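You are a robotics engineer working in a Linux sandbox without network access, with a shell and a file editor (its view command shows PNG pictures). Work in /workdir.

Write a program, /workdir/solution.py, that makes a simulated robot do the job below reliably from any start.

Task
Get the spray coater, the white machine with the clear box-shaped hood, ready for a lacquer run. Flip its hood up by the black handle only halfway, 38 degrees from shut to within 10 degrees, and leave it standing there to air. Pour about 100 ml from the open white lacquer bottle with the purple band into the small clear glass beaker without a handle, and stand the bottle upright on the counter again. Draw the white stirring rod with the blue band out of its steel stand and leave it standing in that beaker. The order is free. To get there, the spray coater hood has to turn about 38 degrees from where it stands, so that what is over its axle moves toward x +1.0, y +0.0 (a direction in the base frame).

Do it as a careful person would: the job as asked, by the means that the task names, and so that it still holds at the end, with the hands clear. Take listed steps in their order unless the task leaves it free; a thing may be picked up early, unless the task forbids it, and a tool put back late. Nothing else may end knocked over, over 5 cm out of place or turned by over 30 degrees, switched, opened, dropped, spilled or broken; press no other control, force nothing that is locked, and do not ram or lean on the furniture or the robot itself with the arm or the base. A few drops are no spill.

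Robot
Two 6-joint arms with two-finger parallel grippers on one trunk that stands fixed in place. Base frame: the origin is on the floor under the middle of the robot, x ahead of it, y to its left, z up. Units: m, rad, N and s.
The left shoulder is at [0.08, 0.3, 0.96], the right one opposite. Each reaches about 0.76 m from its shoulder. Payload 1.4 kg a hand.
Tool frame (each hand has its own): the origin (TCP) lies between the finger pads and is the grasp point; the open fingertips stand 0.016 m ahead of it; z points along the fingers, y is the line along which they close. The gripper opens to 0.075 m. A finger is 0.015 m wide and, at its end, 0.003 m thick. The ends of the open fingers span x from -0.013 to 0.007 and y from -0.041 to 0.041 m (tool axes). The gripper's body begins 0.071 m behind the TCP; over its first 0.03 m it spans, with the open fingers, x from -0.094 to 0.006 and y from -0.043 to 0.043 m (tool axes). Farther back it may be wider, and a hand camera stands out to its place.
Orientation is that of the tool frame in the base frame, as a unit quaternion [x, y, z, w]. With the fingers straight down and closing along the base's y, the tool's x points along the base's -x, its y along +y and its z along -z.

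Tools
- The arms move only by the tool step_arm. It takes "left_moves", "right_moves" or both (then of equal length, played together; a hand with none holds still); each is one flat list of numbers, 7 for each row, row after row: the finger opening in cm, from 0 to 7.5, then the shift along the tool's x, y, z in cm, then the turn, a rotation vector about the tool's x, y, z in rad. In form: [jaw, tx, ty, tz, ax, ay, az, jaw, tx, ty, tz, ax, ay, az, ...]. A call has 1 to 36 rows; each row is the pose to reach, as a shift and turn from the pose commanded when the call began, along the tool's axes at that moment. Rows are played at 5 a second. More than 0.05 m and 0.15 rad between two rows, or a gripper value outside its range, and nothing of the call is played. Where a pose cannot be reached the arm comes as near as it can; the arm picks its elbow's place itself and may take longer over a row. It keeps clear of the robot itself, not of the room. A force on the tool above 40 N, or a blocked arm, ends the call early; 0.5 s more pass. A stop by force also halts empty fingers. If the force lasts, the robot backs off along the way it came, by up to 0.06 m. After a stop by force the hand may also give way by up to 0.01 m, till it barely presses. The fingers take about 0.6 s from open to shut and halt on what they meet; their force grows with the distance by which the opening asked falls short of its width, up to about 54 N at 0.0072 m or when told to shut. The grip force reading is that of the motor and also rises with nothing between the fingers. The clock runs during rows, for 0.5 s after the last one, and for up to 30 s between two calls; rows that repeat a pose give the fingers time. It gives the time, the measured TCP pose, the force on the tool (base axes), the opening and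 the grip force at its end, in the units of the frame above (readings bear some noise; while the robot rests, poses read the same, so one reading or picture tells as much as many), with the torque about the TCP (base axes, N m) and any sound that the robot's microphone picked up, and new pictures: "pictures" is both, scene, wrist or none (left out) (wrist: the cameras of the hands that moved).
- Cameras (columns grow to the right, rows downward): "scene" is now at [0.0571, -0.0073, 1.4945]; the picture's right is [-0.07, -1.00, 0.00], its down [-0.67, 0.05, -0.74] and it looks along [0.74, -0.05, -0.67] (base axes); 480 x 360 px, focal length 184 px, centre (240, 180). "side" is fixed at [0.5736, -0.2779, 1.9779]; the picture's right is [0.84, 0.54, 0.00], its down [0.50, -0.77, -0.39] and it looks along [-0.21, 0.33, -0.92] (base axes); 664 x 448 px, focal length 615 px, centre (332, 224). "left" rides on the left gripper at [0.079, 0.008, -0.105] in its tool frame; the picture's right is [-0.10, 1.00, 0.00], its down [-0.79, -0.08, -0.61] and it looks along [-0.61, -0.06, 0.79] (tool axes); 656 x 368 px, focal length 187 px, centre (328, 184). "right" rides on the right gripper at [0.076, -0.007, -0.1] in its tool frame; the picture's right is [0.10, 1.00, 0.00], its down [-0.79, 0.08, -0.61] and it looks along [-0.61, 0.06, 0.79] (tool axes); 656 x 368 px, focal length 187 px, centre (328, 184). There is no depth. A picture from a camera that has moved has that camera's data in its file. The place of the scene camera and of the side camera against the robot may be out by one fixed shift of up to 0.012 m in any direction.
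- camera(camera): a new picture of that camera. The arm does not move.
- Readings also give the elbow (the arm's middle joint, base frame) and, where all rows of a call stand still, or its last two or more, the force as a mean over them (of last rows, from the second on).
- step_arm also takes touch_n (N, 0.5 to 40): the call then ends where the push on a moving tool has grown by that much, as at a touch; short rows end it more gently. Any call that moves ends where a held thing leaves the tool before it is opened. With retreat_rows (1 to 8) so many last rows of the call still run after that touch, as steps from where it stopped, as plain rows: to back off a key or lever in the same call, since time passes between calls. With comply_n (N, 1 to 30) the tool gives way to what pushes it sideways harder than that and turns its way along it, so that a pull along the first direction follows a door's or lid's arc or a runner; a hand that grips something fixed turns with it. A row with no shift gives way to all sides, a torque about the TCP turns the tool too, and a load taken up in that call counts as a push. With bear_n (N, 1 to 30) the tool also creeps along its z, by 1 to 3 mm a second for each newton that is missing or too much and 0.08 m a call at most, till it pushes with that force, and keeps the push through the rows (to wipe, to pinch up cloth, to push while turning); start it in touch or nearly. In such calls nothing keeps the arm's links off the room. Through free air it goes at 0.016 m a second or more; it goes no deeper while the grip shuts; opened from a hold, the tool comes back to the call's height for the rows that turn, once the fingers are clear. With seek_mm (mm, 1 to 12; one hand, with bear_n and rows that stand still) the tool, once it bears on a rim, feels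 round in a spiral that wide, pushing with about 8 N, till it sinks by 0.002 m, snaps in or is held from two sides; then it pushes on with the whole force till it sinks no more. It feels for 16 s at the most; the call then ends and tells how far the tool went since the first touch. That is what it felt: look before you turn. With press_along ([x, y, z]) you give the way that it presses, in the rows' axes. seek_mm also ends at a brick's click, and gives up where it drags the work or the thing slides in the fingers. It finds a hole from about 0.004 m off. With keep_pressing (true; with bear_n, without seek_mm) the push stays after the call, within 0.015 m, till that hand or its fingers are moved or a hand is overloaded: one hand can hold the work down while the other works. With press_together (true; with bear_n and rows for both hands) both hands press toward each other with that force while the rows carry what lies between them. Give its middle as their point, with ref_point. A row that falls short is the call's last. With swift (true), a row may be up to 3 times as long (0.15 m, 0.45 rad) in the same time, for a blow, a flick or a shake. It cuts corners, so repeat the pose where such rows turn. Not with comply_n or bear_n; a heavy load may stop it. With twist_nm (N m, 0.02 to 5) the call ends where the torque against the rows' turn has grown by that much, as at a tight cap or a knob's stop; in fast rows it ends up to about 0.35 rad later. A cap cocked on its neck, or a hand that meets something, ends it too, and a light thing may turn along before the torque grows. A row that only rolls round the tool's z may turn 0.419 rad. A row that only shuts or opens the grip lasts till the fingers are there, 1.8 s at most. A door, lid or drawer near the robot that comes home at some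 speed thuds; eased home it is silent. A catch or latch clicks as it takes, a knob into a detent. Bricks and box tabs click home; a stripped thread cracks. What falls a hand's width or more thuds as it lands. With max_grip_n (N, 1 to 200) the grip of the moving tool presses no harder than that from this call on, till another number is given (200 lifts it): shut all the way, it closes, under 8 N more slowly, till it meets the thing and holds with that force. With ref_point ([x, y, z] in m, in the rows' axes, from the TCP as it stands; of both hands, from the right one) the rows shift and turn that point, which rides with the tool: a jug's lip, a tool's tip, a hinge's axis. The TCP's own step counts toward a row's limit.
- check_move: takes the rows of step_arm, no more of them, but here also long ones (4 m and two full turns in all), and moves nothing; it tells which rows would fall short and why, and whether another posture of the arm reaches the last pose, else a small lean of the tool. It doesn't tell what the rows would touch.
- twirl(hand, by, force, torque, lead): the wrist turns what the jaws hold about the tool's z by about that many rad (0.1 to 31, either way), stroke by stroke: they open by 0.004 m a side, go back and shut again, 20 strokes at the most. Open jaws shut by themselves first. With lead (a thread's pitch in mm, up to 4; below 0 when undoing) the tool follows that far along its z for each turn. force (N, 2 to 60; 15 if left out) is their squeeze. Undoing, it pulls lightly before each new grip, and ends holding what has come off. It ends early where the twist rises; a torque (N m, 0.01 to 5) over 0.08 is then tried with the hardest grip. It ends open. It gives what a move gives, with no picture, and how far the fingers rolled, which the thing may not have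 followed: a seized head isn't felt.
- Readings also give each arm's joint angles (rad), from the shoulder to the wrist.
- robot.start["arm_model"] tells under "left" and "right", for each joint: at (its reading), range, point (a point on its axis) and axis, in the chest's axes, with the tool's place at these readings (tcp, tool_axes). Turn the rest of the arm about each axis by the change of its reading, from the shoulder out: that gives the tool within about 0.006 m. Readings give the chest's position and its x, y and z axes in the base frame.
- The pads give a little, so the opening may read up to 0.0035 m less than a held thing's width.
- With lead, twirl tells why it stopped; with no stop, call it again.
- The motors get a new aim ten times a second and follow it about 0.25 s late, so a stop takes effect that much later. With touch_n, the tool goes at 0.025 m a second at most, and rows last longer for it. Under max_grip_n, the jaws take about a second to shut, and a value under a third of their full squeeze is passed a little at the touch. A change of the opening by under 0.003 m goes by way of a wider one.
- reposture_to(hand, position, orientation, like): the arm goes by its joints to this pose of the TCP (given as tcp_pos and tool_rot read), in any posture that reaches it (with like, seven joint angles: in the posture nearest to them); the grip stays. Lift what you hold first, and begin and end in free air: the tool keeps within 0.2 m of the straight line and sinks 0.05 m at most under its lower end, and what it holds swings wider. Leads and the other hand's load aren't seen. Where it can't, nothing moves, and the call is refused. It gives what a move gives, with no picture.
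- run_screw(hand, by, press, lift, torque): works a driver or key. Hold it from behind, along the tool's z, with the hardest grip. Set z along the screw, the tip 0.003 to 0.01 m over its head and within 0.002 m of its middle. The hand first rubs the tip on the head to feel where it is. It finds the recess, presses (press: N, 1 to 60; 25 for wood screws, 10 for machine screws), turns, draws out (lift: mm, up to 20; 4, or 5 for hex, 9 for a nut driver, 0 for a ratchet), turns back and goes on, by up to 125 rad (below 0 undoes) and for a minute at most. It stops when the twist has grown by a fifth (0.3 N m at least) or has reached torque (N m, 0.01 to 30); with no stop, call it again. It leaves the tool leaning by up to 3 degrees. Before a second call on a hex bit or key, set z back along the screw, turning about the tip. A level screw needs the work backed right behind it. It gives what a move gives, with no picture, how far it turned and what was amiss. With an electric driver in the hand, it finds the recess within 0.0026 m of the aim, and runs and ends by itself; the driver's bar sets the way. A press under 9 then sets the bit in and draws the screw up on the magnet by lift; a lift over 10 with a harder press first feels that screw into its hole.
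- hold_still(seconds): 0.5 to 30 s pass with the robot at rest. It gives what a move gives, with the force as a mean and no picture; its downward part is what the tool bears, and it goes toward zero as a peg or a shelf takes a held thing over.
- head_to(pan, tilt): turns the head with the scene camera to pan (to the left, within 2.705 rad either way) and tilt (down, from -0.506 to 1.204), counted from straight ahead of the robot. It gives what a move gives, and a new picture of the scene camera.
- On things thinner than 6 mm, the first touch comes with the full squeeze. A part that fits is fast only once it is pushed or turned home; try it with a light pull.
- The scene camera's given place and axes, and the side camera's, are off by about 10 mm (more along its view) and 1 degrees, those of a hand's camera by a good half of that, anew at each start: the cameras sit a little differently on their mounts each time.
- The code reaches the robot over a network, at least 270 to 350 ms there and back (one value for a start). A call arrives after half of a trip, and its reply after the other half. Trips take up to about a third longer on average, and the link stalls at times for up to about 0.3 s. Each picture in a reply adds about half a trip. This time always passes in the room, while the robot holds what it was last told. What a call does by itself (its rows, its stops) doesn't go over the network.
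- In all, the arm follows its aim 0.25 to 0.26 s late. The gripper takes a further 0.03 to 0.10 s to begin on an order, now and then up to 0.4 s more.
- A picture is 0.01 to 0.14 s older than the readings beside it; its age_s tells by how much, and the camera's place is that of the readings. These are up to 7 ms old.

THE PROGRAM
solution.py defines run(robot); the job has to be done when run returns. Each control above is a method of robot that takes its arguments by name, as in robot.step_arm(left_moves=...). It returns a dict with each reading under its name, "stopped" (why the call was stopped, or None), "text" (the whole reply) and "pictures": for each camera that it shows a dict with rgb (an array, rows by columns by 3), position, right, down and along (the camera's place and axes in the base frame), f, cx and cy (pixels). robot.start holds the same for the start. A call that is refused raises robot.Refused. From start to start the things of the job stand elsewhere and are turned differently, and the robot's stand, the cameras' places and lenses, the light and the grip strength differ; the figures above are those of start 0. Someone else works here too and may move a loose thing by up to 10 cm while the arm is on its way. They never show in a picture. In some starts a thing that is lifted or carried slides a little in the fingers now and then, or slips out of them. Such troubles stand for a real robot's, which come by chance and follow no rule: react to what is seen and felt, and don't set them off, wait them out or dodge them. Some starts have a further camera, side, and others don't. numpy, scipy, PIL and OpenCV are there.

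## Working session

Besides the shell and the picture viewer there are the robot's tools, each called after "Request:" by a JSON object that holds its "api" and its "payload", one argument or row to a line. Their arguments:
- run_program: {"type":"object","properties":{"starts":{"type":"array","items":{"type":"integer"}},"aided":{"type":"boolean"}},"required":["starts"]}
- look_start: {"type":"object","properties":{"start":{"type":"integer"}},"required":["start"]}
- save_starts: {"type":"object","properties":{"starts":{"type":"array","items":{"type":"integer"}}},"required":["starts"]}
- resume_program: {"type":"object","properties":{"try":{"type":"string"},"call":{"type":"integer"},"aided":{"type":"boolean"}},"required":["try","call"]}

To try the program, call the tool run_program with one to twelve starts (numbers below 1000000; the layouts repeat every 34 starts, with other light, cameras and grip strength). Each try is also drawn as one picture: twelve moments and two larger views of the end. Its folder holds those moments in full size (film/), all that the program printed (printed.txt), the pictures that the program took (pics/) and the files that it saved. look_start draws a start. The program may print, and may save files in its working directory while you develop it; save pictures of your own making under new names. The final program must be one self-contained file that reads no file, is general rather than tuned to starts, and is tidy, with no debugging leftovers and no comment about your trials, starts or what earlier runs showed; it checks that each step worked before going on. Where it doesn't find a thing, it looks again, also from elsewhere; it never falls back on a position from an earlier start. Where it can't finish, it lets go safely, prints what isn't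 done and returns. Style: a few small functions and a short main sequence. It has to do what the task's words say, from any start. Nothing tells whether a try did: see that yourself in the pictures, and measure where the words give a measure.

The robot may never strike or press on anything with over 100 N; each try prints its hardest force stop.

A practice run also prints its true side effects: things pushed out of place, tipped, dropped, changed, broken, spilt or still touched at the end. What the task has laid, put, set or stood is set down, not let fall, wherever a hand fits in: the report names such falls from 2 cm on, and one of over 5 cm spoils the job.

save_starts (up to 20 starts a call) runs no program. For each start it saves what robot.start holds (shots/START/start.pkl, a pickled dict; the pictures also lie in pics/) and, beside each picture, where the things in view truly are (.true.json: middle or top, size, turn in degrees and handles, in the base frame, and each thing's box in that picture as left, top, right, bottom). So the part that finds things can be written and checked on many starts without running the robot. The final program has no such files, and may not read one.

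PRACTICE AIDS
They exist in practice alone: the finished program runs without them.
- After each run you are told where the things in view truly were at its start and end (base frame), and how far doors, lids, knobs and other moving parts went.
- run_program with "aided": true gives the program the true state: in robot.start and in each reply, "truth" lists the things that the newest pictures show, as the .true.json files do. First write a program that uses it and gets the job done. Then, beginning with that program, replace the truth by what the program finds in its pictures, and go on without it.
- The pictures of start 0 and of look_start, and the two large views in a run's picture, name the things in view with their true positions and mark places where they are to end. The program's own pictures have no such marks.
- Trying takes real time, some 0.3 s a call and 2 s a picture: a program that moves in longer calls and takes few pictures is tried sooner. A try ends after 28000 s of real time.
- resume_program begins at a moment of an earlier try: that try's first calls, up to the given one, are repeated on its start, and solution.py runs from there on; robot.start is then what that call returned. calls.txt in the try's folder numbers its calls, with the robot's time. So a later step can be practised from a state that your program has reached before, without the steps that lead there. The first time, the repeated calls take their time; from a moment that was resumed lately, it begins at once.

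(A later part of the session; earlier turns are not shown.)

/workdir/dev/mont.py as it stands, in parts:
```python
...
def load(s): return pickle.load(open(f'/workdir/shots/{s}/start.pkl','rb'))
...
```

View /tmp/a.png

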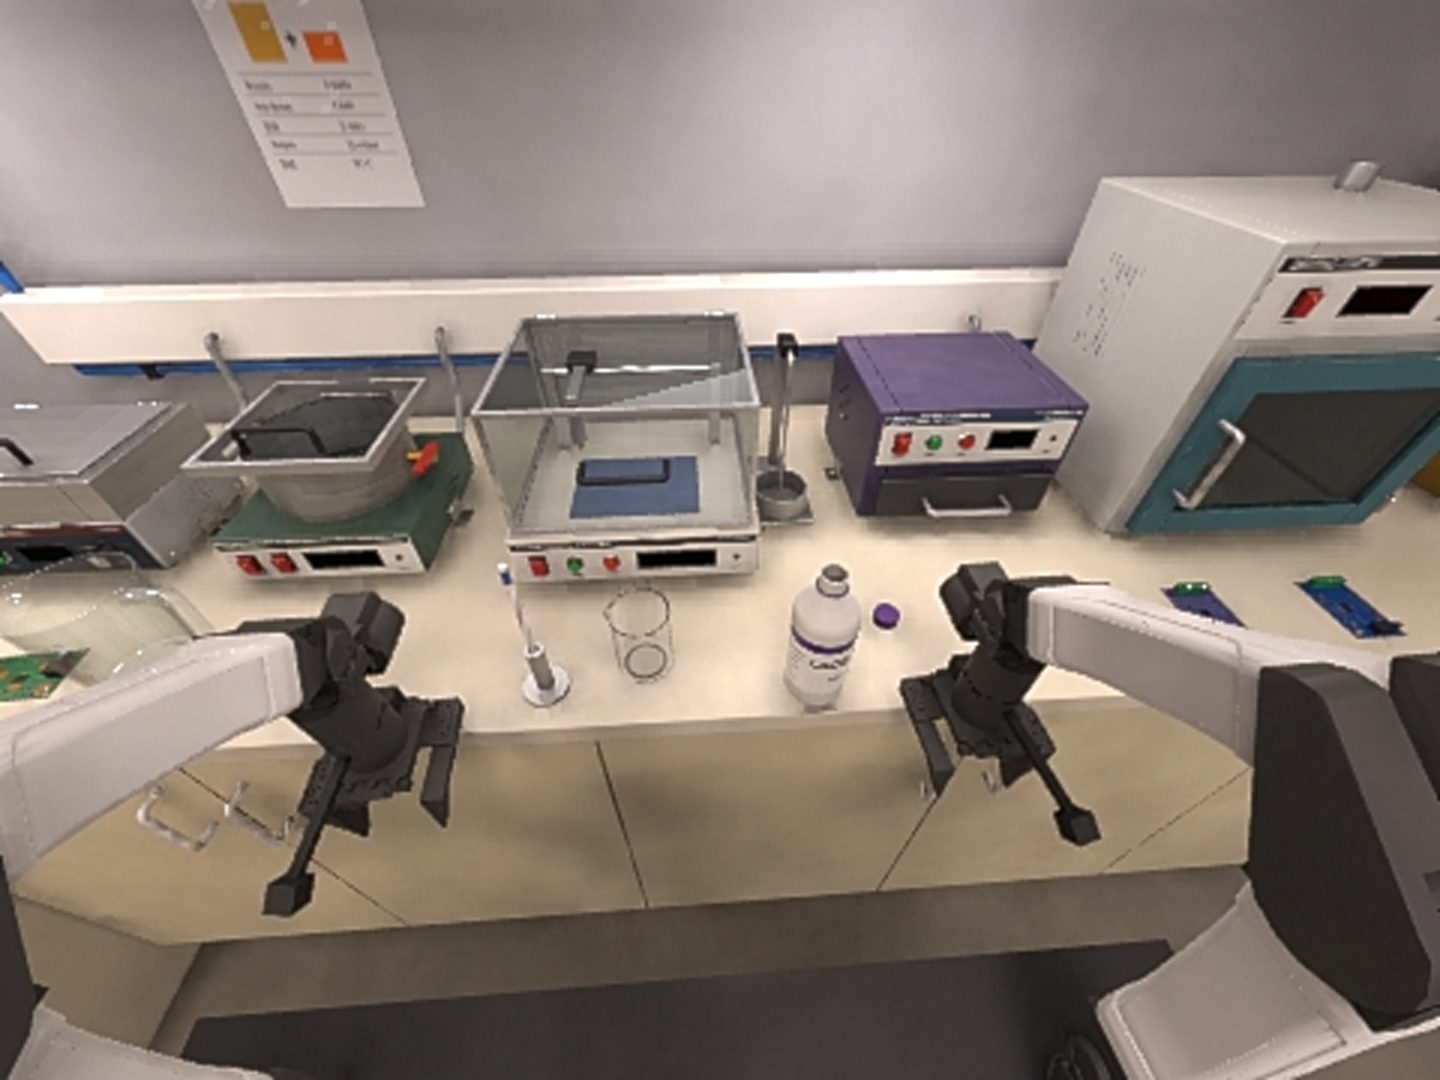

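View /tmp/b.png

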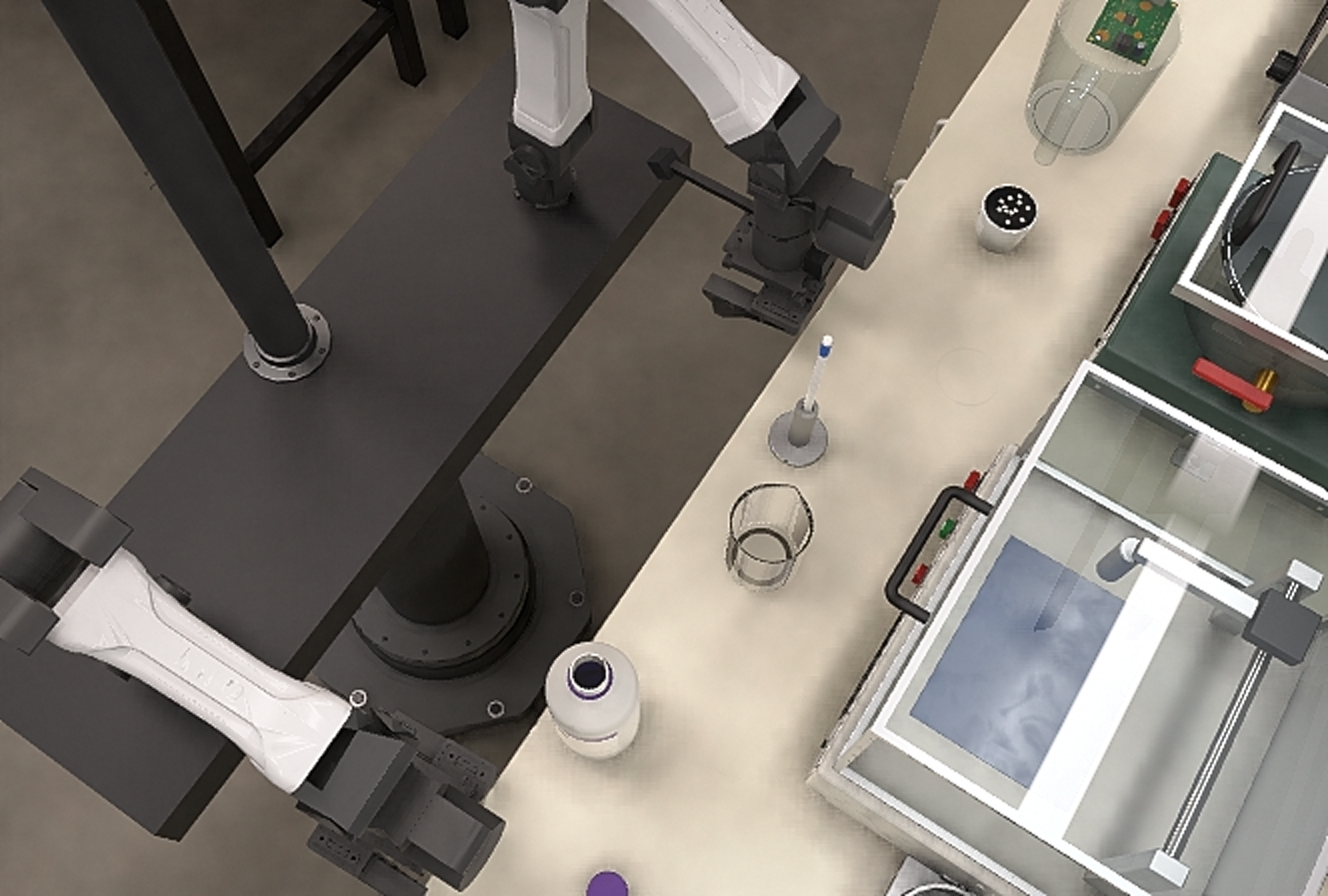

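View /tmp/c.png

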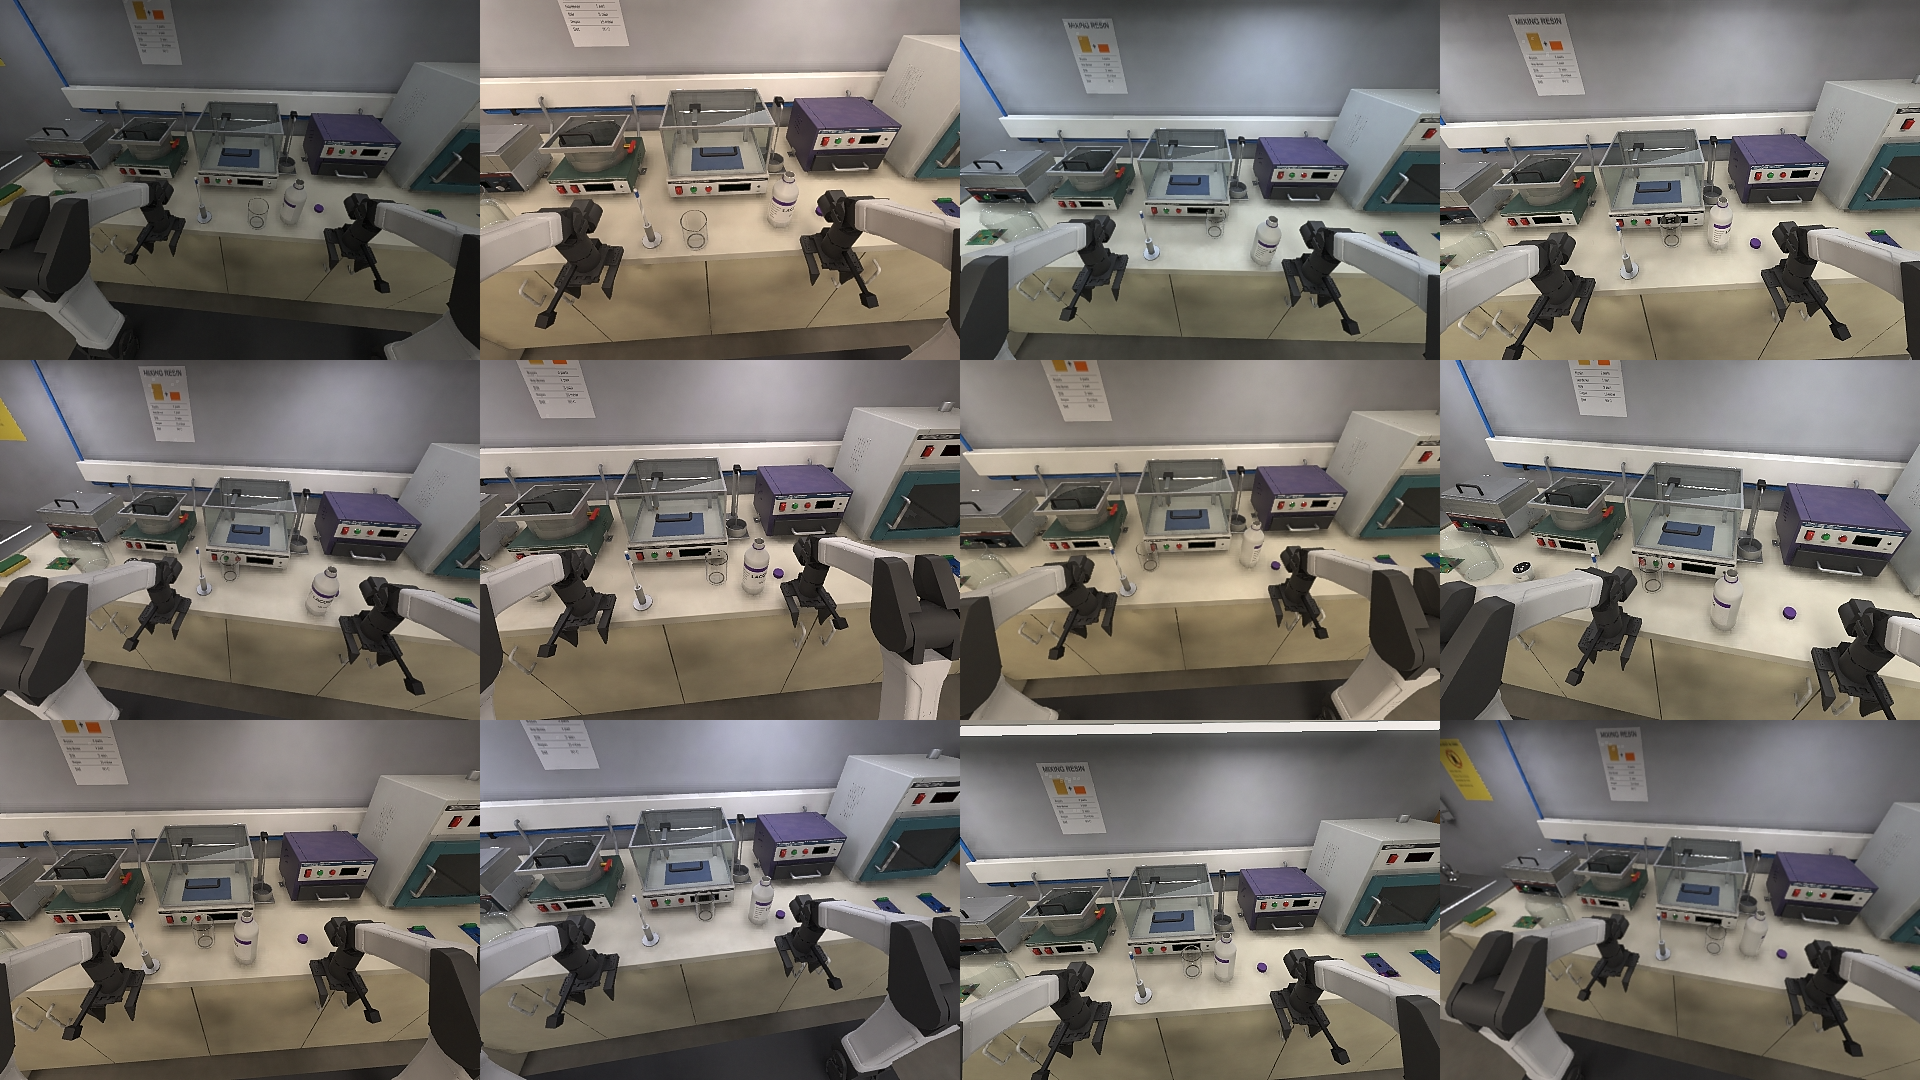

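View /tmp/d.png

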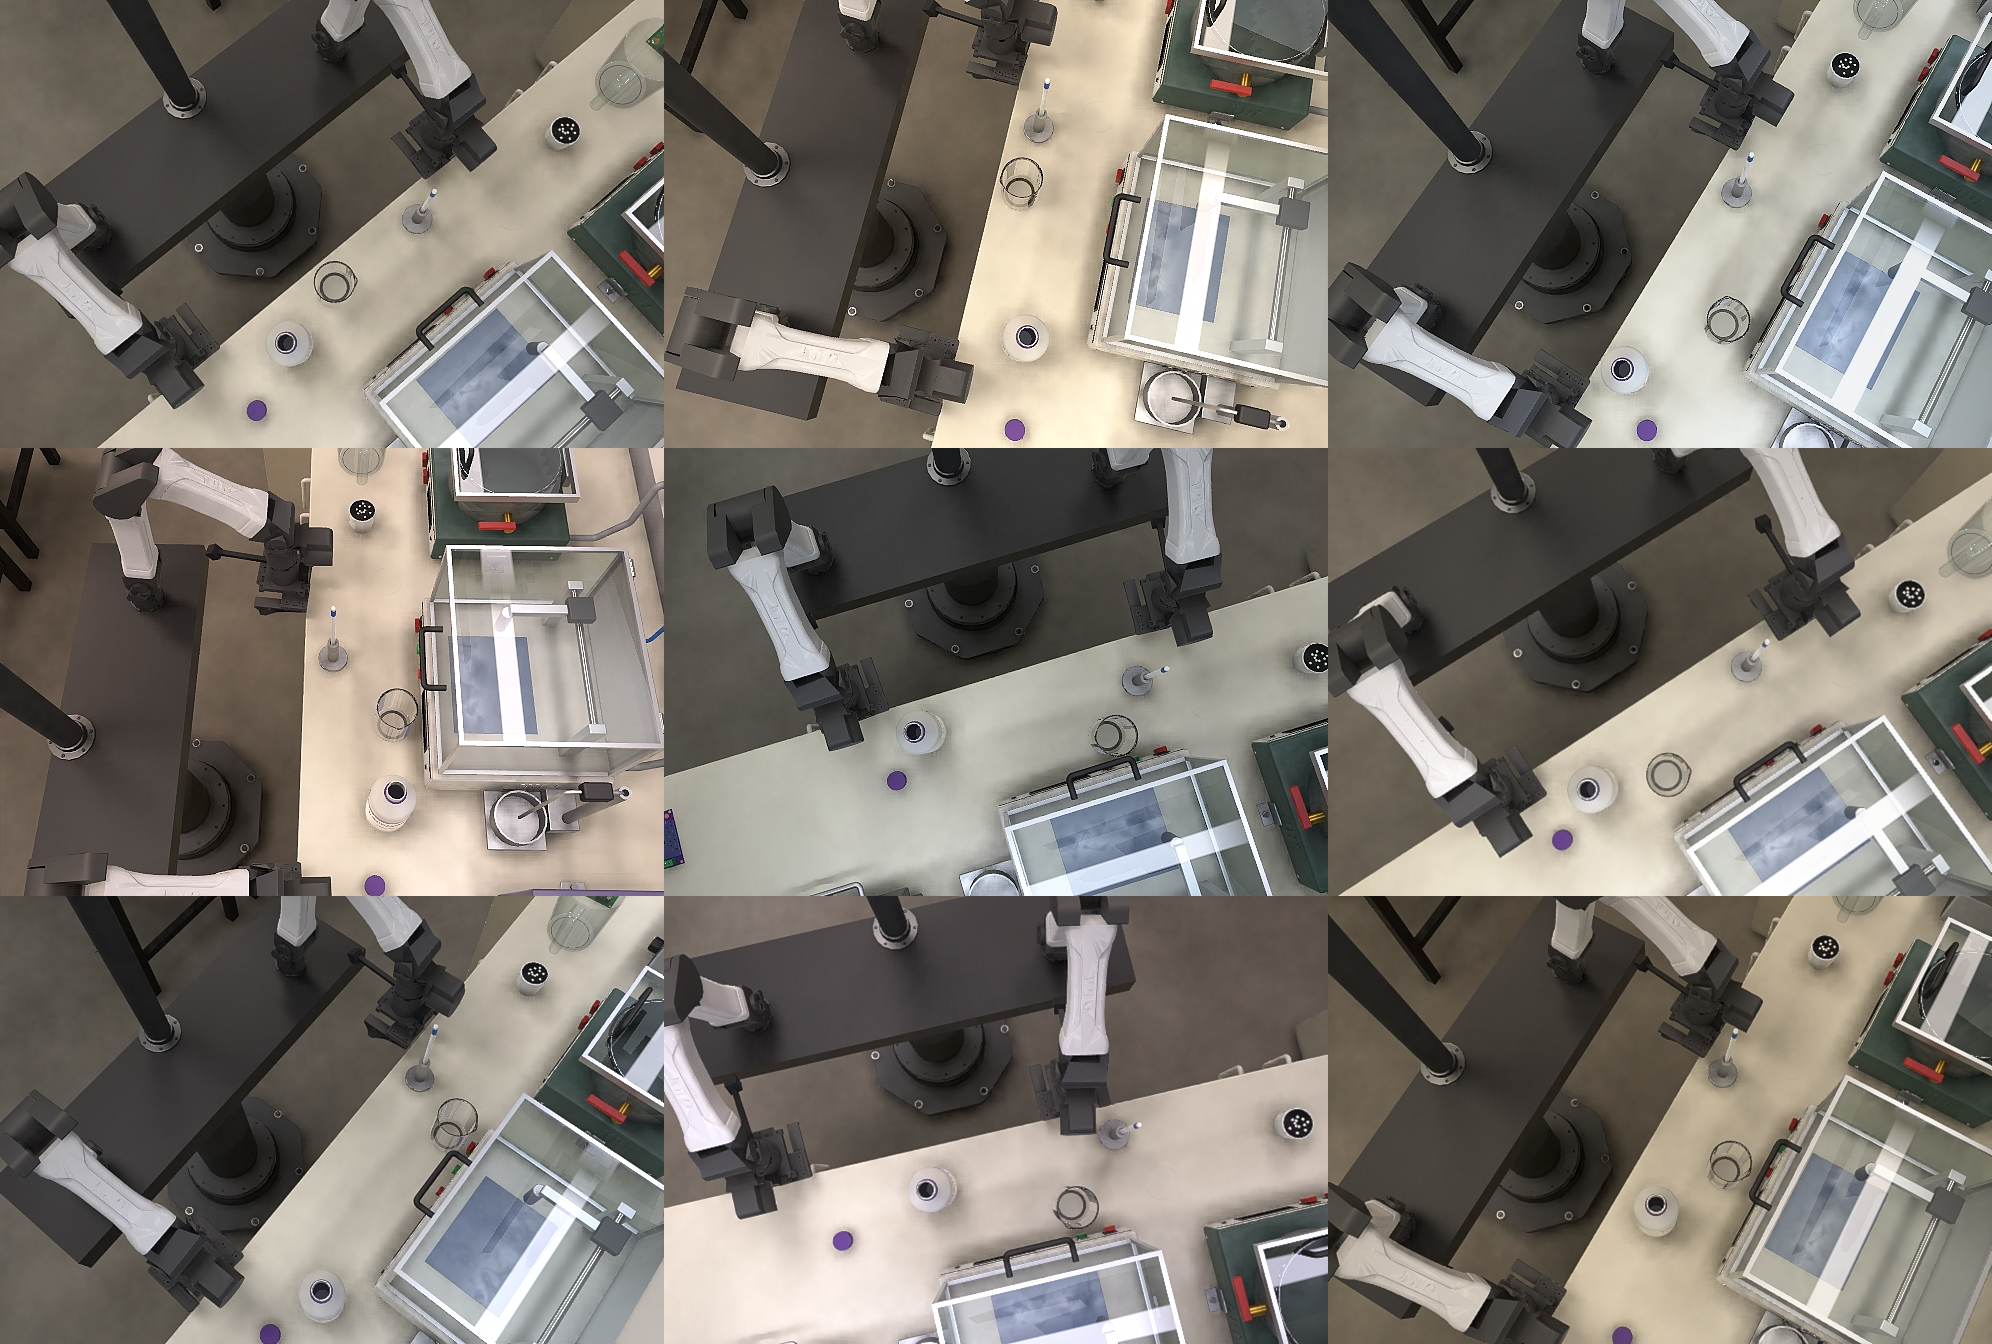

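Request:
{"api": "save_starts", "payload": {
  "starts": [20,21,22,23,24,25,26,27,28,29,30,31,32,33,34,35,36,37,1038,50039]
}}

```text
shots/20: start.pkl, pics/000_scene.true.json, pics/000_right.true.json, pics/000_left.true.json, pics/000_side.true.json
shots/21: start.pkl, pics/000_scene.true.json, pics/000_right.true.json, pics/000_left.true.json, pics/000_side.true.json
shots/22: start.pkl, pics/000_scene.true.json, pics/000_right.true.json, pics/000_left.true.json, pics/000_side.true.json
shots/23: start.pkl, pics/000_scene.true.json, pics/000_right.true.json, pics/000_left.true.json, pics/000_side.true.json
shots/24: start.pkl, pics/000_scene.true.json, pics/000_right.true.json, pics/000_left.true.json, pics/000_side.true.json
shots/25: start.pkl, pics/000_scene.true.json, pics/000_right.true.json, pics/000_left.true.json, pics/000_side.true.json
shots/26: start.pkl, pics/000_scene.true.json, pics/000_right.true.json, pics/000_left.true.json, pics/000_side.true.json
shots/27: start.pkl, pics/000_scene.true.json, pics/000_right.true.json, pics/000_left.true.json, pics/000_side.true.json
shots/28: start.pkl, pics/000_scene.true.json, pics/000_right.true.json, pics/000_left.true.json, pics/000_side.true.json
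shots/29: start.pkl, pics/000_scene.true.json, pics/000_right.true.json, pics/000_left.true.json, pics/000_side.true.json
shots/30: start.pkl, pics/000_scene.true.json, pics/000_right.true.json, pics/000_left.true.json, pics/000_side.true.json
shots/31: start.pkl, pics/000_scene.true.json, pics/000_right.true.json, pics/000_left.true.json, pics/000_side.true.json
shots/32: start.pkl, pics/000_scene.true.json, pics/000_right.true.json, pics/000_left.true.json, pics/000_side.true.json
shots/33: start.pkl, pics/000_scene.true.json, pics/000_right.true.json, pics/000_left.true.json, pics/000_side.true.json
shots/34: start.pkl, pics/000_scene.true.json, pics/000_right.true.json, pics/000_left.true.json, pics/000_side.true.json
shots/35: start.pkl, pics/000_scene.true.json, pics/000_right.true.json, pics/000_left.true.json, pics/000_side.true.json
shots/36: start.pkl, pics/000_scene.true.json, pics/000_right.true.json, pics/000_left.true.json, pics/000_side.true.json
shots/37: start.pkl, pics/000_scene.true.json, pics/000_right.true.json, pics/000_left.true.json, pics/000_side.true.json
shots/1038: start.pkl, pics/000_scene.true.json, pics/000_right.true.json, pics/000_left.true.json, pics/000_side.true.json
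shots/50039: start.pkl, pics/000_scene.true.json, pics/000_right.true.json, pics/000_left.true.json, pics/000_side.true.json
```

```bash
cd /workdir; cat > dev/summ.py <<'E'
import json,glob,pickle,sys,os
import numpy as np
def truth(s):
    T={}
    for f in glob.glob(f'/workdir/shots/{s}/pics/*.true.json'):
        for t in json.load(open(f))['things']: T[t['name']]=t
    return T
if __name__=='__main__':
  for s in sorted(int(x) for x in os.listdir('shots')):
    d=pickle.load(open(f'shots/{s}/start.pkl','rb'))
    T=truth(s)
    h=T['spray coater hood']
    b=np.array(T['lacquer bottle']['centre'][:2]); k=np.array(T['lab beaker']['centre'][:2]); r=np.array(T['stirring rod']['centre'][:2])
    print(s,'H',h['handles'][0],'ax',h['axis'][0],'bot',b,'bk',k,'rod',r,'d %.2f %.2f'%(np.linalg.norm(b-k),np.linalg.norm(k-r)),'L',np.round(d['left_tcp_pos'],2),'R',np.round(d['right_tcp_pos'],2),T['lacquer bottle']['size'][1:],T['lab beaker']['size'][1:], d['pictures']['scene']['rgb'].shape[:2], round(d['pictures']['scene']['f']))
E
python3 dev/summ.py
```

```text
0 H [0.586, 0.07, 1.098] ax 0.0 bot [ 0.433 -0.146] bk [0.476 0.059] rod [0.445 0.174] d 0.21 0.12 L [0.3  0.3  0.89] R [ 0.31 -0.3   0.88] [0.072, 0.188] [0.071, 0.095] (360, 480) 184
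1 H [0.586, 0.07, 1.098] ax 0.0 bot [ 0.473 -0.14 ] bk [ 0.444 -0.017] rod [0.445 0.181] d 0.13 0.20 L [0.31 0.3  0.88] R [ 0.31 -0.3   0.88] [0.072, 0.188] [0.071, 0.095] (360, 480) 182
2 H [0.586, -0.03, 1.098] ax 0.0 bot [ 0.5   -0.213] bk [0.436 0.045] rod [0.445 0.173] d 0.27 0.13 L [0.31 0.3  0.89] R [ 0.31 -0.3   0.88] [0.072, 0.188] [0.071, 0.095] (360, 480) 228
3 H [0.586, 0.07, 1.098] ax 0.0 bot [ 0.442 -0.193] bk [ 0.542 -0.039] rod [0.445 0.182] d 0.18 0.24 L [0.31 0.3  0.89] R [ 0.31 -0.3   0.88] [0.072, 0.188] [0.071, 0.095] (360, 480) 188
4 H [0.586, 0.07, 1.098] ax 0.0 bot [ 0.541 -0.137] bk [0.556 0.02 ] rod [0.445 0.151] d 0.16 0.17 L [0.31 0.3  0.89] R [ 0.31 -0.3   0.88] [0.072, 0.188] [0.071, 0.095] (360, 480) 211
5 H [0.586, 0.07, 1.098] ax 0.0 bot [ 0.453 -0.185] bk [0.554 0.127] rod [0.474 0.212] d 0.33 0.12 L [0.31 0.3  0.89] R [ 0.31 -0.3   0.88] [0.072, 0.188] [0.071, 0.095] (360, 480) 188
6 H [0.636, 0.07, 1.098] ax 0.0 bot [ 0.53  -0.164] bk [ 0.578 -0.05 ] rod [0.495 0.175] d 0.12 0.24 L [0.4  0.3  0.89] R [ 0.4  -0.3   0.89] [0.072, 0.188] [0.071, 0.095] (360, 480) 229
7 H [0.586, 0.02, 1.098] ax 0.0 bot [ 0.555 -0.213] bk [0.556 0.167] rod [0.445 0.228] d 0.38 0.13 L [0.31 0.3  0.89] R [ 0.31 -0.3   0.88] [0.072, 0.188] [0.071, 0.095] (360, 480) 203
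8 H [0.586, 0.12, 1.098] ax 0.0 bot [ 0.467 -0.025] bk [0.552 0.202] rod [0.445 0.309] d 0.24 0.15 L [0.3  0.25 0.89] R [ 0.31 -0.3   0.88] [0.072, 0.188] [0.071, 0.095] (360, 480) 241
9 H [0.586, 0.07, 1.098] ax 0.0 bot [ 0.469 -0.056] bk [0.539 0.078] rod [0.445 0.24 ] d 0.15 0.19 L [0.31 0.3  0.89] R [ 0.31 -0.3   0.88] [0.072, 0.188] [0.071, 0.095] (360, 480) 216
10 H [0.586, 0.02, 1.098] ax 0.0 bot [ 0.521 -0.223] bk [ 0.563 -0.032] rod [0.475 0.162] d 0.20 0.21 L [0.31 0.3  0.88] R [ 0.31 -0.3   0.88] [0.072, 0.188] [0.071, 0.095] (360, 480) 204
11 H [0.586, 0.07, 1.098] ax 0.0 bot [ 0.509 -0.116] bk [ 0.532 -0.006] rod [0.445 0.16 ] d 0.11 0.19 L [0.31 0.3  0.88] R [ 0.31 -0.3   0.88] [0.072, 0.188] [0.071, 0.095] (360, 480) 195
12 H [0.586, 0.07, 1.098] ax 0.0 bot [ 0.526 -0.145] bk [ 0.507 -0.016] rod [0.445 0.167] d 0.13 0.19 L [0.31 0.3  0.89] R [ 0.31 -0.3   0.88] [0.072, 0.188] [0.071, 0.095] (360, 480) 189
13 H [0.586, 0.12, 1.098] ax 0.0 bot [0.556 0.005] bk [0.458 0.148] rod [0.445 0.313] d 0.17 0.17 L [0.3  0.25 0.88] R [ 0.31 -0.3   0.88] [0.072, 0.188] [0.071, 0.095] (360, 480) 249
14 H [0.586, 0.02, 1.098] ax 0.0 bot [ 0.478 -0.16 ] bk [0.561 0.133] rod [0.445 0.205] d 0.30 0.14 L [0.31 0.3  0.88] R [ 0.31 -0.3   0.88] [0.072, 0.188] [0.071, 0.095] (360, 480) 195
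15 H [0.586, 0.07, 1.098] ax 0.0 bot [ 0.466 -0.02 ] bk [0.48  0.184] rod [0.445 0.281] d 0.20 0.10 L [0.3  0.25 0.89] R [ 0.31 -0.3   0.88] [0.072, 0.188] [0.071, 0.095] (360, 480) 188
16 H [0.586, 0.12, 1.098] ax 0.0 bot [ 0.483 -0.107] bk [0.556 0.287] rod [0.445 0.33 ] d 0.40 0.12 L [0.3  0.25 0.88] R [ 0.31 -0.3   0.88] [0.072, 0.188] [0.071, 0.095] (360, 480) 181
17 H [0.636, 0.12, 1.098] ax 0.0 bot [ 0.49  -0.115] bk [0.512 0.027] rod [0.495 0.299] d 0.14 0.27 L [0.31 0.3  0.89] R [ 0.4  -0.3   0.89] [0.072, 0.188] [0.071, 0.095] (360, 480) 234
18 H [0.586, 0.07, 1.098] ax 0.0 bot [ 0.588 -0.191] bk [ 0.514 -0.091] rod [0.445 0.161] d 0.12 0.26 L [0.31 0.3  0.88] R [ 0.31 -0.3   0.88] [0.072, 0.188] [0.071, 0.095] (360, 480) 217
19 H [0.586, 0.07, 1.098] ax 0.0 bot [ 0.494 -0.149] bk [ 0.44  -0.002] rod [0.445 0.269] d 0.16 0.27 L [0.3  0.25 0.89] R [ 0.3  -0.3   0.88] [0.072, 0.188] [0.071, 0.095] (360, 480) 221
20 H [0.586, 0.07, 1.098] ax 0.0 bot [ 0.591 -0.146] bk [0.416 0.083] rod [0.445 0.283] d 0.29 0.20 L [0.3  0.25 0.88] R [ 0.31 -0.3   0.88] [0.072, 0.188] [0.071, 0.095] (360, 480) 206
21 H [0.586, -0.03, 1.098] ax 0.0 bot [ 0.526 -0.275] bk [ 0.502 -0.022] rod [0.445 0.17 ] d 0.25 0.20 L [0.31 0.3  0.88] R [ 0.31 -0.3   0.88] [0.072, 0.188] [0.071, 0.095] (360, 480) 233
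22 H [0.586, 0.07, 1.098] ax 0.0 bot [ 0.447 -0.055] bk [0.46  0.116] rod [0.445 0.259] d 0.17 0.14 L [0.31 0.3  0.88] R [ 0.31 -0.3   0.88] [0.072, 0.188] [0.071, 0.095] (360, 480) 243
23 H [0.586, 0.07, 1.098] ax 0.0 bot [ 0.528 -0.104] bk [0.504 0.052] rod [0.445 0.17 ] d 0.16 0.13 L [0.31 0.3  0.88] R [ 0.3  -0.3   0.88] [0.072, 0.188] [0.071, 0.095] (360, 480) 192
24 H [0.586, 0.07, 1.098] ax 0.0 bot [ 0.55  -0.129] bk [0.479 0.015] rod [0.448 0.268] d 0.16 0.25 L [0.3  0.25 0.89] R [ 0.31 -0.3   0.88] [0.072, 0.188] [0.071, 0.095] (360, 480) 194
25 H [0.586, 0.12, 1.098] ax 0.0 bot [ 0.576 -0.114] bk [0.482 0.105] rod [0.472 0.262] d 0.24 0.16 L [0.31 0.3  0.89] R [ 0.31 -0.3   0.88] [0.072, 0.188] [0.071, 0.095] (360, 480) 180
26 H [0.636, -0.08, 1.098] ax 0.0 bot [ 0.523 -0.169] bk [0.58  0.035] rod [0.495 0.114] d 0.21 0.12 L [0.4  0.3  0.89] R [ 0.4  -0.3   0.89] [0.072, 0.188] [0.071, 0.095] (360, 480) 194
27 H [0.636, 0.12, 1.098] ax 0.0 bot [ 0.602 -0.128] bk [0.56  0.039] rod [0.495 0.329] d 0.17 0.30 L [0.31 0.3  0.89] R [ 0.4  -0.3   0.89] [0.072, 0.188] [0.071, 0.095] (360, 480) 179
28 H [0.586, 0.07, 1.098] ax 0.0 bot [ 0.529 -0.111] bk [0.522 0.065] rod [0.445 0.151] d 0.18 0.12 L [0.31 0.3  0.88] R [ 0.31 -0.3   0.88] [0.072, 0.188] [0.071, 0.095] (360, 480) 210
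29 H [0.586, 0.02, 1.098] ax 0.0 bot [ 0.575 -0.177] bk [0.533 0.071] rod [0.476 0.162] d 0.25 0.11 L [0.31 0.3  0.89] R [ 0.31 -0.3   0.88] [0.072, 0.188] [0.071, 0.095] (360, 480) 240
30 H [0.586, -0.03, 1.098] ax 0.0 bot [ 0.554 -0.168] bk [ 0.561 -0.026] rod [0.474 0.112] d 0.14 0.16 L [0.31 0.3  0.89] R [ 0.31 -0.3   0.88] [0.072, 0.188] [0.071, 0.095] (360, 480) 233
31 H [0.586, -0.03, 1.098] ax 0.0 bot [ 0.537 -0.228] bk [ 0.468 -0.016] rod [0.445 0.185] d 0.22 0.20 L [0.31 0.3  0.89] R [ 0.31 -0.3   0.88] [0.072, 0.188] [0.071, 0.095] (360, 480) 220
32 H [0.586, 0.07, 1.098] ax 0.0 bot [ 0.538 -0.18 ] bk [0.538 0.141] rod [0.445 0.173] d 0.32 0.10 L [0.31 0.3  0.89] R [ 0.31 -0.3   0.88] [0.072, 0.188] [0.071, 0.095] (360, 480) 215
33 H [0.636, 0.12, 1.098] ax 0.0 bot [ 0.554 -0.094] bk [0.544 0.026] rod [0.495 0.325] d 0.12 0.30 L [0.3  0.3  0.89] R [ 0.4  -0.3   0.89] [0.072, 0.188] [0.071, 0.095] (360, 480) 201
34 H [0.586, 0.07, 1.098] ax 0.0 bot [ 0.433 -0.146] bk [0.476 0.059] rod [0.445 0.174] d 0.21 0.12 L [0.3  0.3  0.89] R [ 0.31 -0.3   0.88] [0.072, 0.188] [0.071, 0.095] (360, 480) 184
35 H [0.586, 0.07, 1.098] ax 0.0 bot [ 0.473 -0.14 ] bk [ 0.444 -0.017] rod [0.445 0.181] d 0.13 0.20 L [0.31 0.3  0.88] R [ 0.31 -0.3   0.88] [0.072, 0.188] [0.071, 0.095] (360, 480) 244
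36 H [0.586, -0.03, 1.098] ax 0.0 bot [ 0.5   -0.213] bk [0.436 0.045] rod [0.445 0.173] d 0.27 0.13 L [0.31 0.3  0.89] R [ 0.31 -0.3   0.88] [0.072, 0.188] [0.071, 0.095] (360, 480) 222
37 H [0.586, 0.07, 1.098] ax 0.0 bot [ 0.442 -0.193] bk [ 0.542 -0.039] rod [0.445 0.182] d 0.18 0.24 L [0.31 0.3  0.89] R [ 0.31 -0.3   0.88] [0.072, 0.188] [0.071, 0.095] (360, 480) 179
1038 H [0.586, 0.07, 1.098] ax 0.0 bot [ 0.588 -0.191] bk [ 0.514 -0.091] rod [0.445 0.161] d 0.12 0.26 L [0.31 0.3  0.88] R [ 0.31 -0.3   0.88] [0.072, 0.188] [0.071, 0.095] (360, 480) 243
50039 H [0.586, 0.12, 1.098] ax 0.0 bot [ 0.576 -0.114] bk [0.482 0.105] rod [0.472 0.262] d 0.24 0.16 L [0.31 0.3  0.89] R [ 0.31 -0.3   0.88] [0.072, 0.188] [0.071, 0.095] (360, 480) 189
```

```bash
cd /workdir; cat > dev/kin.py <<'E'
import numpy as np
from scipy.spatial.transform import Rotation as Rot
X,Y,Z=np.eye(3)
def rot(v): return Rot.from_rotvec(v).as_matrix()
def rotvec(R): return Rot.from_matrix(R).as_rotvec()
def tool(az,pitch,roll=0):
    """fingers toward azimuth az, pitched down by pitch (deg); roll 0: camera under"""
    R0=np.array([[0,0,1.],[0,1,0],[-1,0,0]])
    return rot(Z*np.radians(az))@rot(Y*np.radians(pitch))@R0@rot(Z*np.radians(roll))
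class Chain:
    def __init__(s,m,chest):
        k=[0,1,3,4,5,6]
        s.at=np.array(m['at'])[k]; s.rng=np.array(m['range'])[k]
        s.pt=np.array(m['point'])[k]+chest; s.ax=np.array(m['axis'])[k]; s.ax/=np.linalg.norm(s.ax,axis=1)[:,None]
        s.p=np.array(m['tcp'])+chest; s.R=Rot.from_matrix(np.array(m['tool_axes']).T).as_matrix()
    def fk(s,q):
        R=np.eye(3); t=np.zeros(3); P=[];A=[]
        for pt,ax,d in zip(s.pt,s.ax,q-s.at):
            P.append(R@pt+t); A.append(R@ax)
            r=rot(ax*d); t=t+R@(pt-r@pt); R=R@r
        return R@s.p+t,R@s.R,np.array(P),np.array(A)
    def ik(s,p,R,q=None,n=40):
        q=s.at.copy() if q is None else q.copy()
        for i in range(n):
            p0,R0,P,A=s.fk(q)
            e=np.r_[p-p0,0.2*rotvec(R@R0.T)]
            if np.linalg.norm(e)<1e-4: break
            J=np.c_[np.cross(A,p0-P),0.2*A].T
            dq=np.linalg.solve(J.T@J+1e-4*np.eye(6),J.T@e)
            dq*=min(1,0.5/np.abs(dq).max())
            q=np.clip(q+dq,s.rng[:,0],s.rng[:,1])
        return q,np.linalg.norm(e)
E
cat > dev/t1.py <<'E'
from kin import *; from mont import load
np.set_printoptions(precision=3,suppress=True,linewidth=150)
d=load(0); C={h:Chain(d['arm_model'][h],np.array(d['chest position'])) for h in('left','right')}
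print(tool(0,90))
for h,p,a,pi,r in [('right',(0.33,-0.25,1.15),20,60,0),('right',(0.33,-0.25,1.15),20,75,0),('right',(0.35,-0.19,1.0),28,30,0),('right',(0.433,-0.146,0.98),22,25,0),('right',(0.3,-0.2,0.98),22,25,0),('left',(0.33,0.25,1.15),-20,70,0),('left',(0.586,0.07,1.098),-20,10,90),('left',(0.586,0.07,1.098),0,10,90),('left',(0.586,0.07,1.098),0,30,90),('left',(0.61,0.07,1.308),0,-10,90),('left',(0.61,0.07,1.308),-20,0,90),('left',(0.445,0.174,1.07),-20,20,0),('left',(0.445,0.174,1.2),-20,20,0)]:
    print(h,p,a,pi,r,*C[h].ik(np.array(p),tool(a,pi,r)))
c=C['right']; q=c.at*0; q[4]=np.pi/2
print(c.fk(q))
E
cd dev; python3 t1.py
```

```text
[[-1.  0.  0.]
 [ 0.  1.  0.]
 [-0.  0. -1.]]
right (0.33, -0.25, 1.15) 20 60 0 [ 0.151 -0.088  1.225  1.49   1.472 -0.172] 2.2173251480979686e-05
right (0.33, -0.25, 1.15) 20 75 0 [ 0.183  0.367  0.33   1.536  1.528 -0.16 ] 0.2000638052059045
right (0.35, -0.19, 1.0) 28 30 0 [ 0.282 -0.583  2.479  0.207  1.392 -0.105] 4.727273877237703e-06
right (0.433, -0.146, 0.98) 22 25 0 [ 0.395 -0.182  2.393 -0.204  1.581  0.005] 1.3246209461738871e-05
right (0.3, -0.2, 0.98) 22 25 0 [ 0.406 -0.928  2.726  0.209  1.591  0.009] 4.565318918196814e-05
left (0.33, 0.25, 1.15) -20 70 0 [ 0.173  0.111  0.941  1.536  1.511 -0.166] 0.0656640787973283
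left (0.586, 0.07, 1.098) -20 10 90 [ 0.542  0.316  1.779 -0.347  1.761 -1.537] 4.0044048741960614e-05
left (0.586, 0.07, 1.098) 0 10 90 [ 0.647  0.454  1.575 -0.24   2.207 -1.44 ] 2.4041912731779466e-06
left (0.586, 0.07, 1.098) 0 30 90 [ 0.622  0.563  1.086  0.54   2.1   -1.227] 4.922323633792372e-06
left (0.61, 0.07, 1.308) 0 -10 90 [ 0.617  0.57   0.913 -0.125  2.177 -1.693] 4.938210202521294e-05
left (0.61, 0.07, 1.308) -20 0 90 [ 0.515  0.447  0.913  0.211  1.737 -1.571] 6.710934209368042e-05
left (0.445, 0.174, 1.07) -20 20 0 [ 0.298 -0.296  2.182  0.034  1.523 -0.017] 2.193106798545463e-05
left (0.445, 0.174, 1.2) -20 20 0 [ 0.298 -0.209  1.59   0.539  1.523 -0.017] 8.258235321409219e-05
(array([ 0.064, -0.3  ,  1.709]), array([[ 1., -0., -0.],
       [ 0.,  1.,  0.],
       [ 0., -0.,  1.]]), array([[ 0.06 , -0.3  ,  0.919],
       [ 0.08 , -0.3  ,  0.96 ],
       [ 0.08 , -0.3  ,  1.224],
       [ 0.02 , -0.3  ,  1.469],
       [-0.02 , -0.3  ,  1.543],
       [ 0.02 , -0.3  ,  1.578]]), array([[ 0.,  0.,  1.],
       [ 0.,  1.,  0.],
       [ 0.,  1.,  0.],
       [ 0.,  1., -0.],
       [ 1., -0.,  0.],
       [-0.,  0.,  1.]]))
```

```bash
cd /workdir; cat > dev/base.py <<'E'
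import pickle
np.set_printoptions(precision=4,suppress=True,linewidth=170)
LOG=[]
def log(tag,r):
    LOG.append((tag,r))
    return r
def dump():
    pickle.dump(LOG,open('log.pkl','wb'))
class Arm:
    def __init__(s,robot,side):
        s.robot=robot; s.side=side; s.read(robot.start); s.cp,s.cR=s.p.copy(),s.R.copy(); s.jaw=min(7.5,s.opening*100)
        if 'arm_model' in robot.start: s.chain=Chain(robot.start['arm_model'][side],np.array(robot.start['chest position']))
    def read(s,r):
        s.r=r; s.p=np.array(r[s.side+'_tcp_pos']); s.R=Rot.from_quat(r[s.side+'_tool_rot']).as_matrix()
        s.f=np.array(r[s.side+'_force']); s.opening=r[s.side+'_opening']
    def rows(s,way,step=0.03,turn=0.1):
        out=[]; p,R=s.cp,s.cR
        for p1,R1 in way:
            p1=np.array(p1,float)
            w=rotvec(R.T@R1); n=int(max(1,np.ceil(np.linalg.norm(p1-p)/step),np.ceil(np.linalg.norm(w)/turn)))
            out+=[(p+(p1-p)*k/n,R@rot(w*k/n)) for k in range(1,n+1)]
            p,R=p1,R1
        return out
    def play(s,poses,tag='',jaw=None,**kw):
        if jaw is not None: s.jaw=jaw
        for i in range(0,len(poses),36):
            ch=poses[i:i+36]; flat=[]
            for p,R in ch: flat+=[s.jaw,*(100*s.cR.T@(p-s.cp)),*rotvec(s.cR.T@R)]
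            k=dict(kw)
            if i+36<len(poses): k.pop('pictures',None)
            r=log(tag,s.robot.step_arm(**{s.side+'_moves':[float(v) for v in flat]},**k))
            s.read(r); s.cp,s.cR=ch[-1]
            print(f"{tag:12s} {s.side[0]} t={r['t']:.1f} p={s.p} err={1000*(s.p-s.cp)} rerr={np.degrees(rotvec(s.R@s.cR.T)).round(1)} f={s.f} op={s.opening} gf={r[s.side+'_finger_force']} {r['stopped'] or ''}")
            if r['stopped']: print(r['text']); break
        return r
    def go(s,p,R=None,tag='',step=0.03,turn=0.1,hold=0,**kw):
        poses=s.rows([(p,s.cR if R is None else R)],step,turn)
        return s.play(poses+poses[-1:]*hold,tag,**kw)
def things(r): return {t['name']:t for t in r.get('truth',[])}
E
cat > dev/e1.py <<'E'
def run(robot):
    log('start',robot.start)
    print(robot.start.keys()); print(robot.start['truth'] if not isinstance(robot.start['truth'],list) else [t for t in robot.start['truth'] if 'lacq' in t['name'] or 'beaker' in t['name']])
    T=things(robot.start)
    bot=np.array(T['lacquer bottle']['centre']); bk=np.array(T['lab beaker']['centre']); rod=np.array(T['stirring rod']['centre']); H=np.array(T['spray coater hood']['handles'][0])
    L,R=Arm(robot,'left'),Arm(robot,'right')
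    for a,sg in((L,1),(R,-1)):
        a.play(a.rows([((0.26,a.p[1],1.0),tool(0,85)),((0.25,sg*0.40,1.08),tool(0,45))]),'park',pictures='wrist')
    r=log('head',robot.head_to(pan=0,tilt=0.8)); print(r['text'])
    az=20; u=np.array([np.cos(np.radians(az)),np.sin(np.radians(az)),0])
    g=np.r_[bot[:2],0.98]
    R.go(g-0.16*u+0.08*Z,tool(az,40),'bot far',pictures='both')
    R.go(g-0.12*u+0.03*Z,tool(az,25),'bot mid',pictures='wrist')
    R.go(g-0.065*u+0.01*Z,tool(az,25),'bot near',pictures='wrist')
    R.go(g-0.12*u+0.1*Z,tool(az,25),'bot up',pictures='wrist')
    R.go((0.25,-0.4,1.08),tool(0,45),'park')
    az=-20; u=np.array([np.cos(np.radians(az)),np.sin(np.radians(az)),0])
    g=np.r_[rod[:2],1.08]
    L.go(g-0.14*u+0.03*Z,tool(az,40),'rod far',pictures='both')
    L.go(g-0.05*u,tool(az,25),'rod near',pictures='wrist')
    L.go(g-0.14*u+0.03*Z,tool(az,40),'rod far')
    g=np.r_[bk[:2],1.0]
    L.go(g-0.16*u+0.08*Z,tool(az,50),'bk far',pictures='wrist')
    L.go(g-0.1*u+0.1*Z,tool(az,60),'bk near',pictures='wrist')
    L.go(g-0.16*u+0.15*Z,tool(az,20,90),'bk roll',pictures='both')
    L.go(H-0.1*u+0.07*Z,tool(0,20,90),'h roll',pictures='both')
    print(L.r['text'])
    dump()
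E
cat > dev/mk.sh <<'E'
#!/bin/bash
cd /workdir/dev; cat kin.py base.py "$@" > ../solution.py
E
chmod +x dev/mk.sh; dev/mk.sh e1.py
```

```text
(no output)
```

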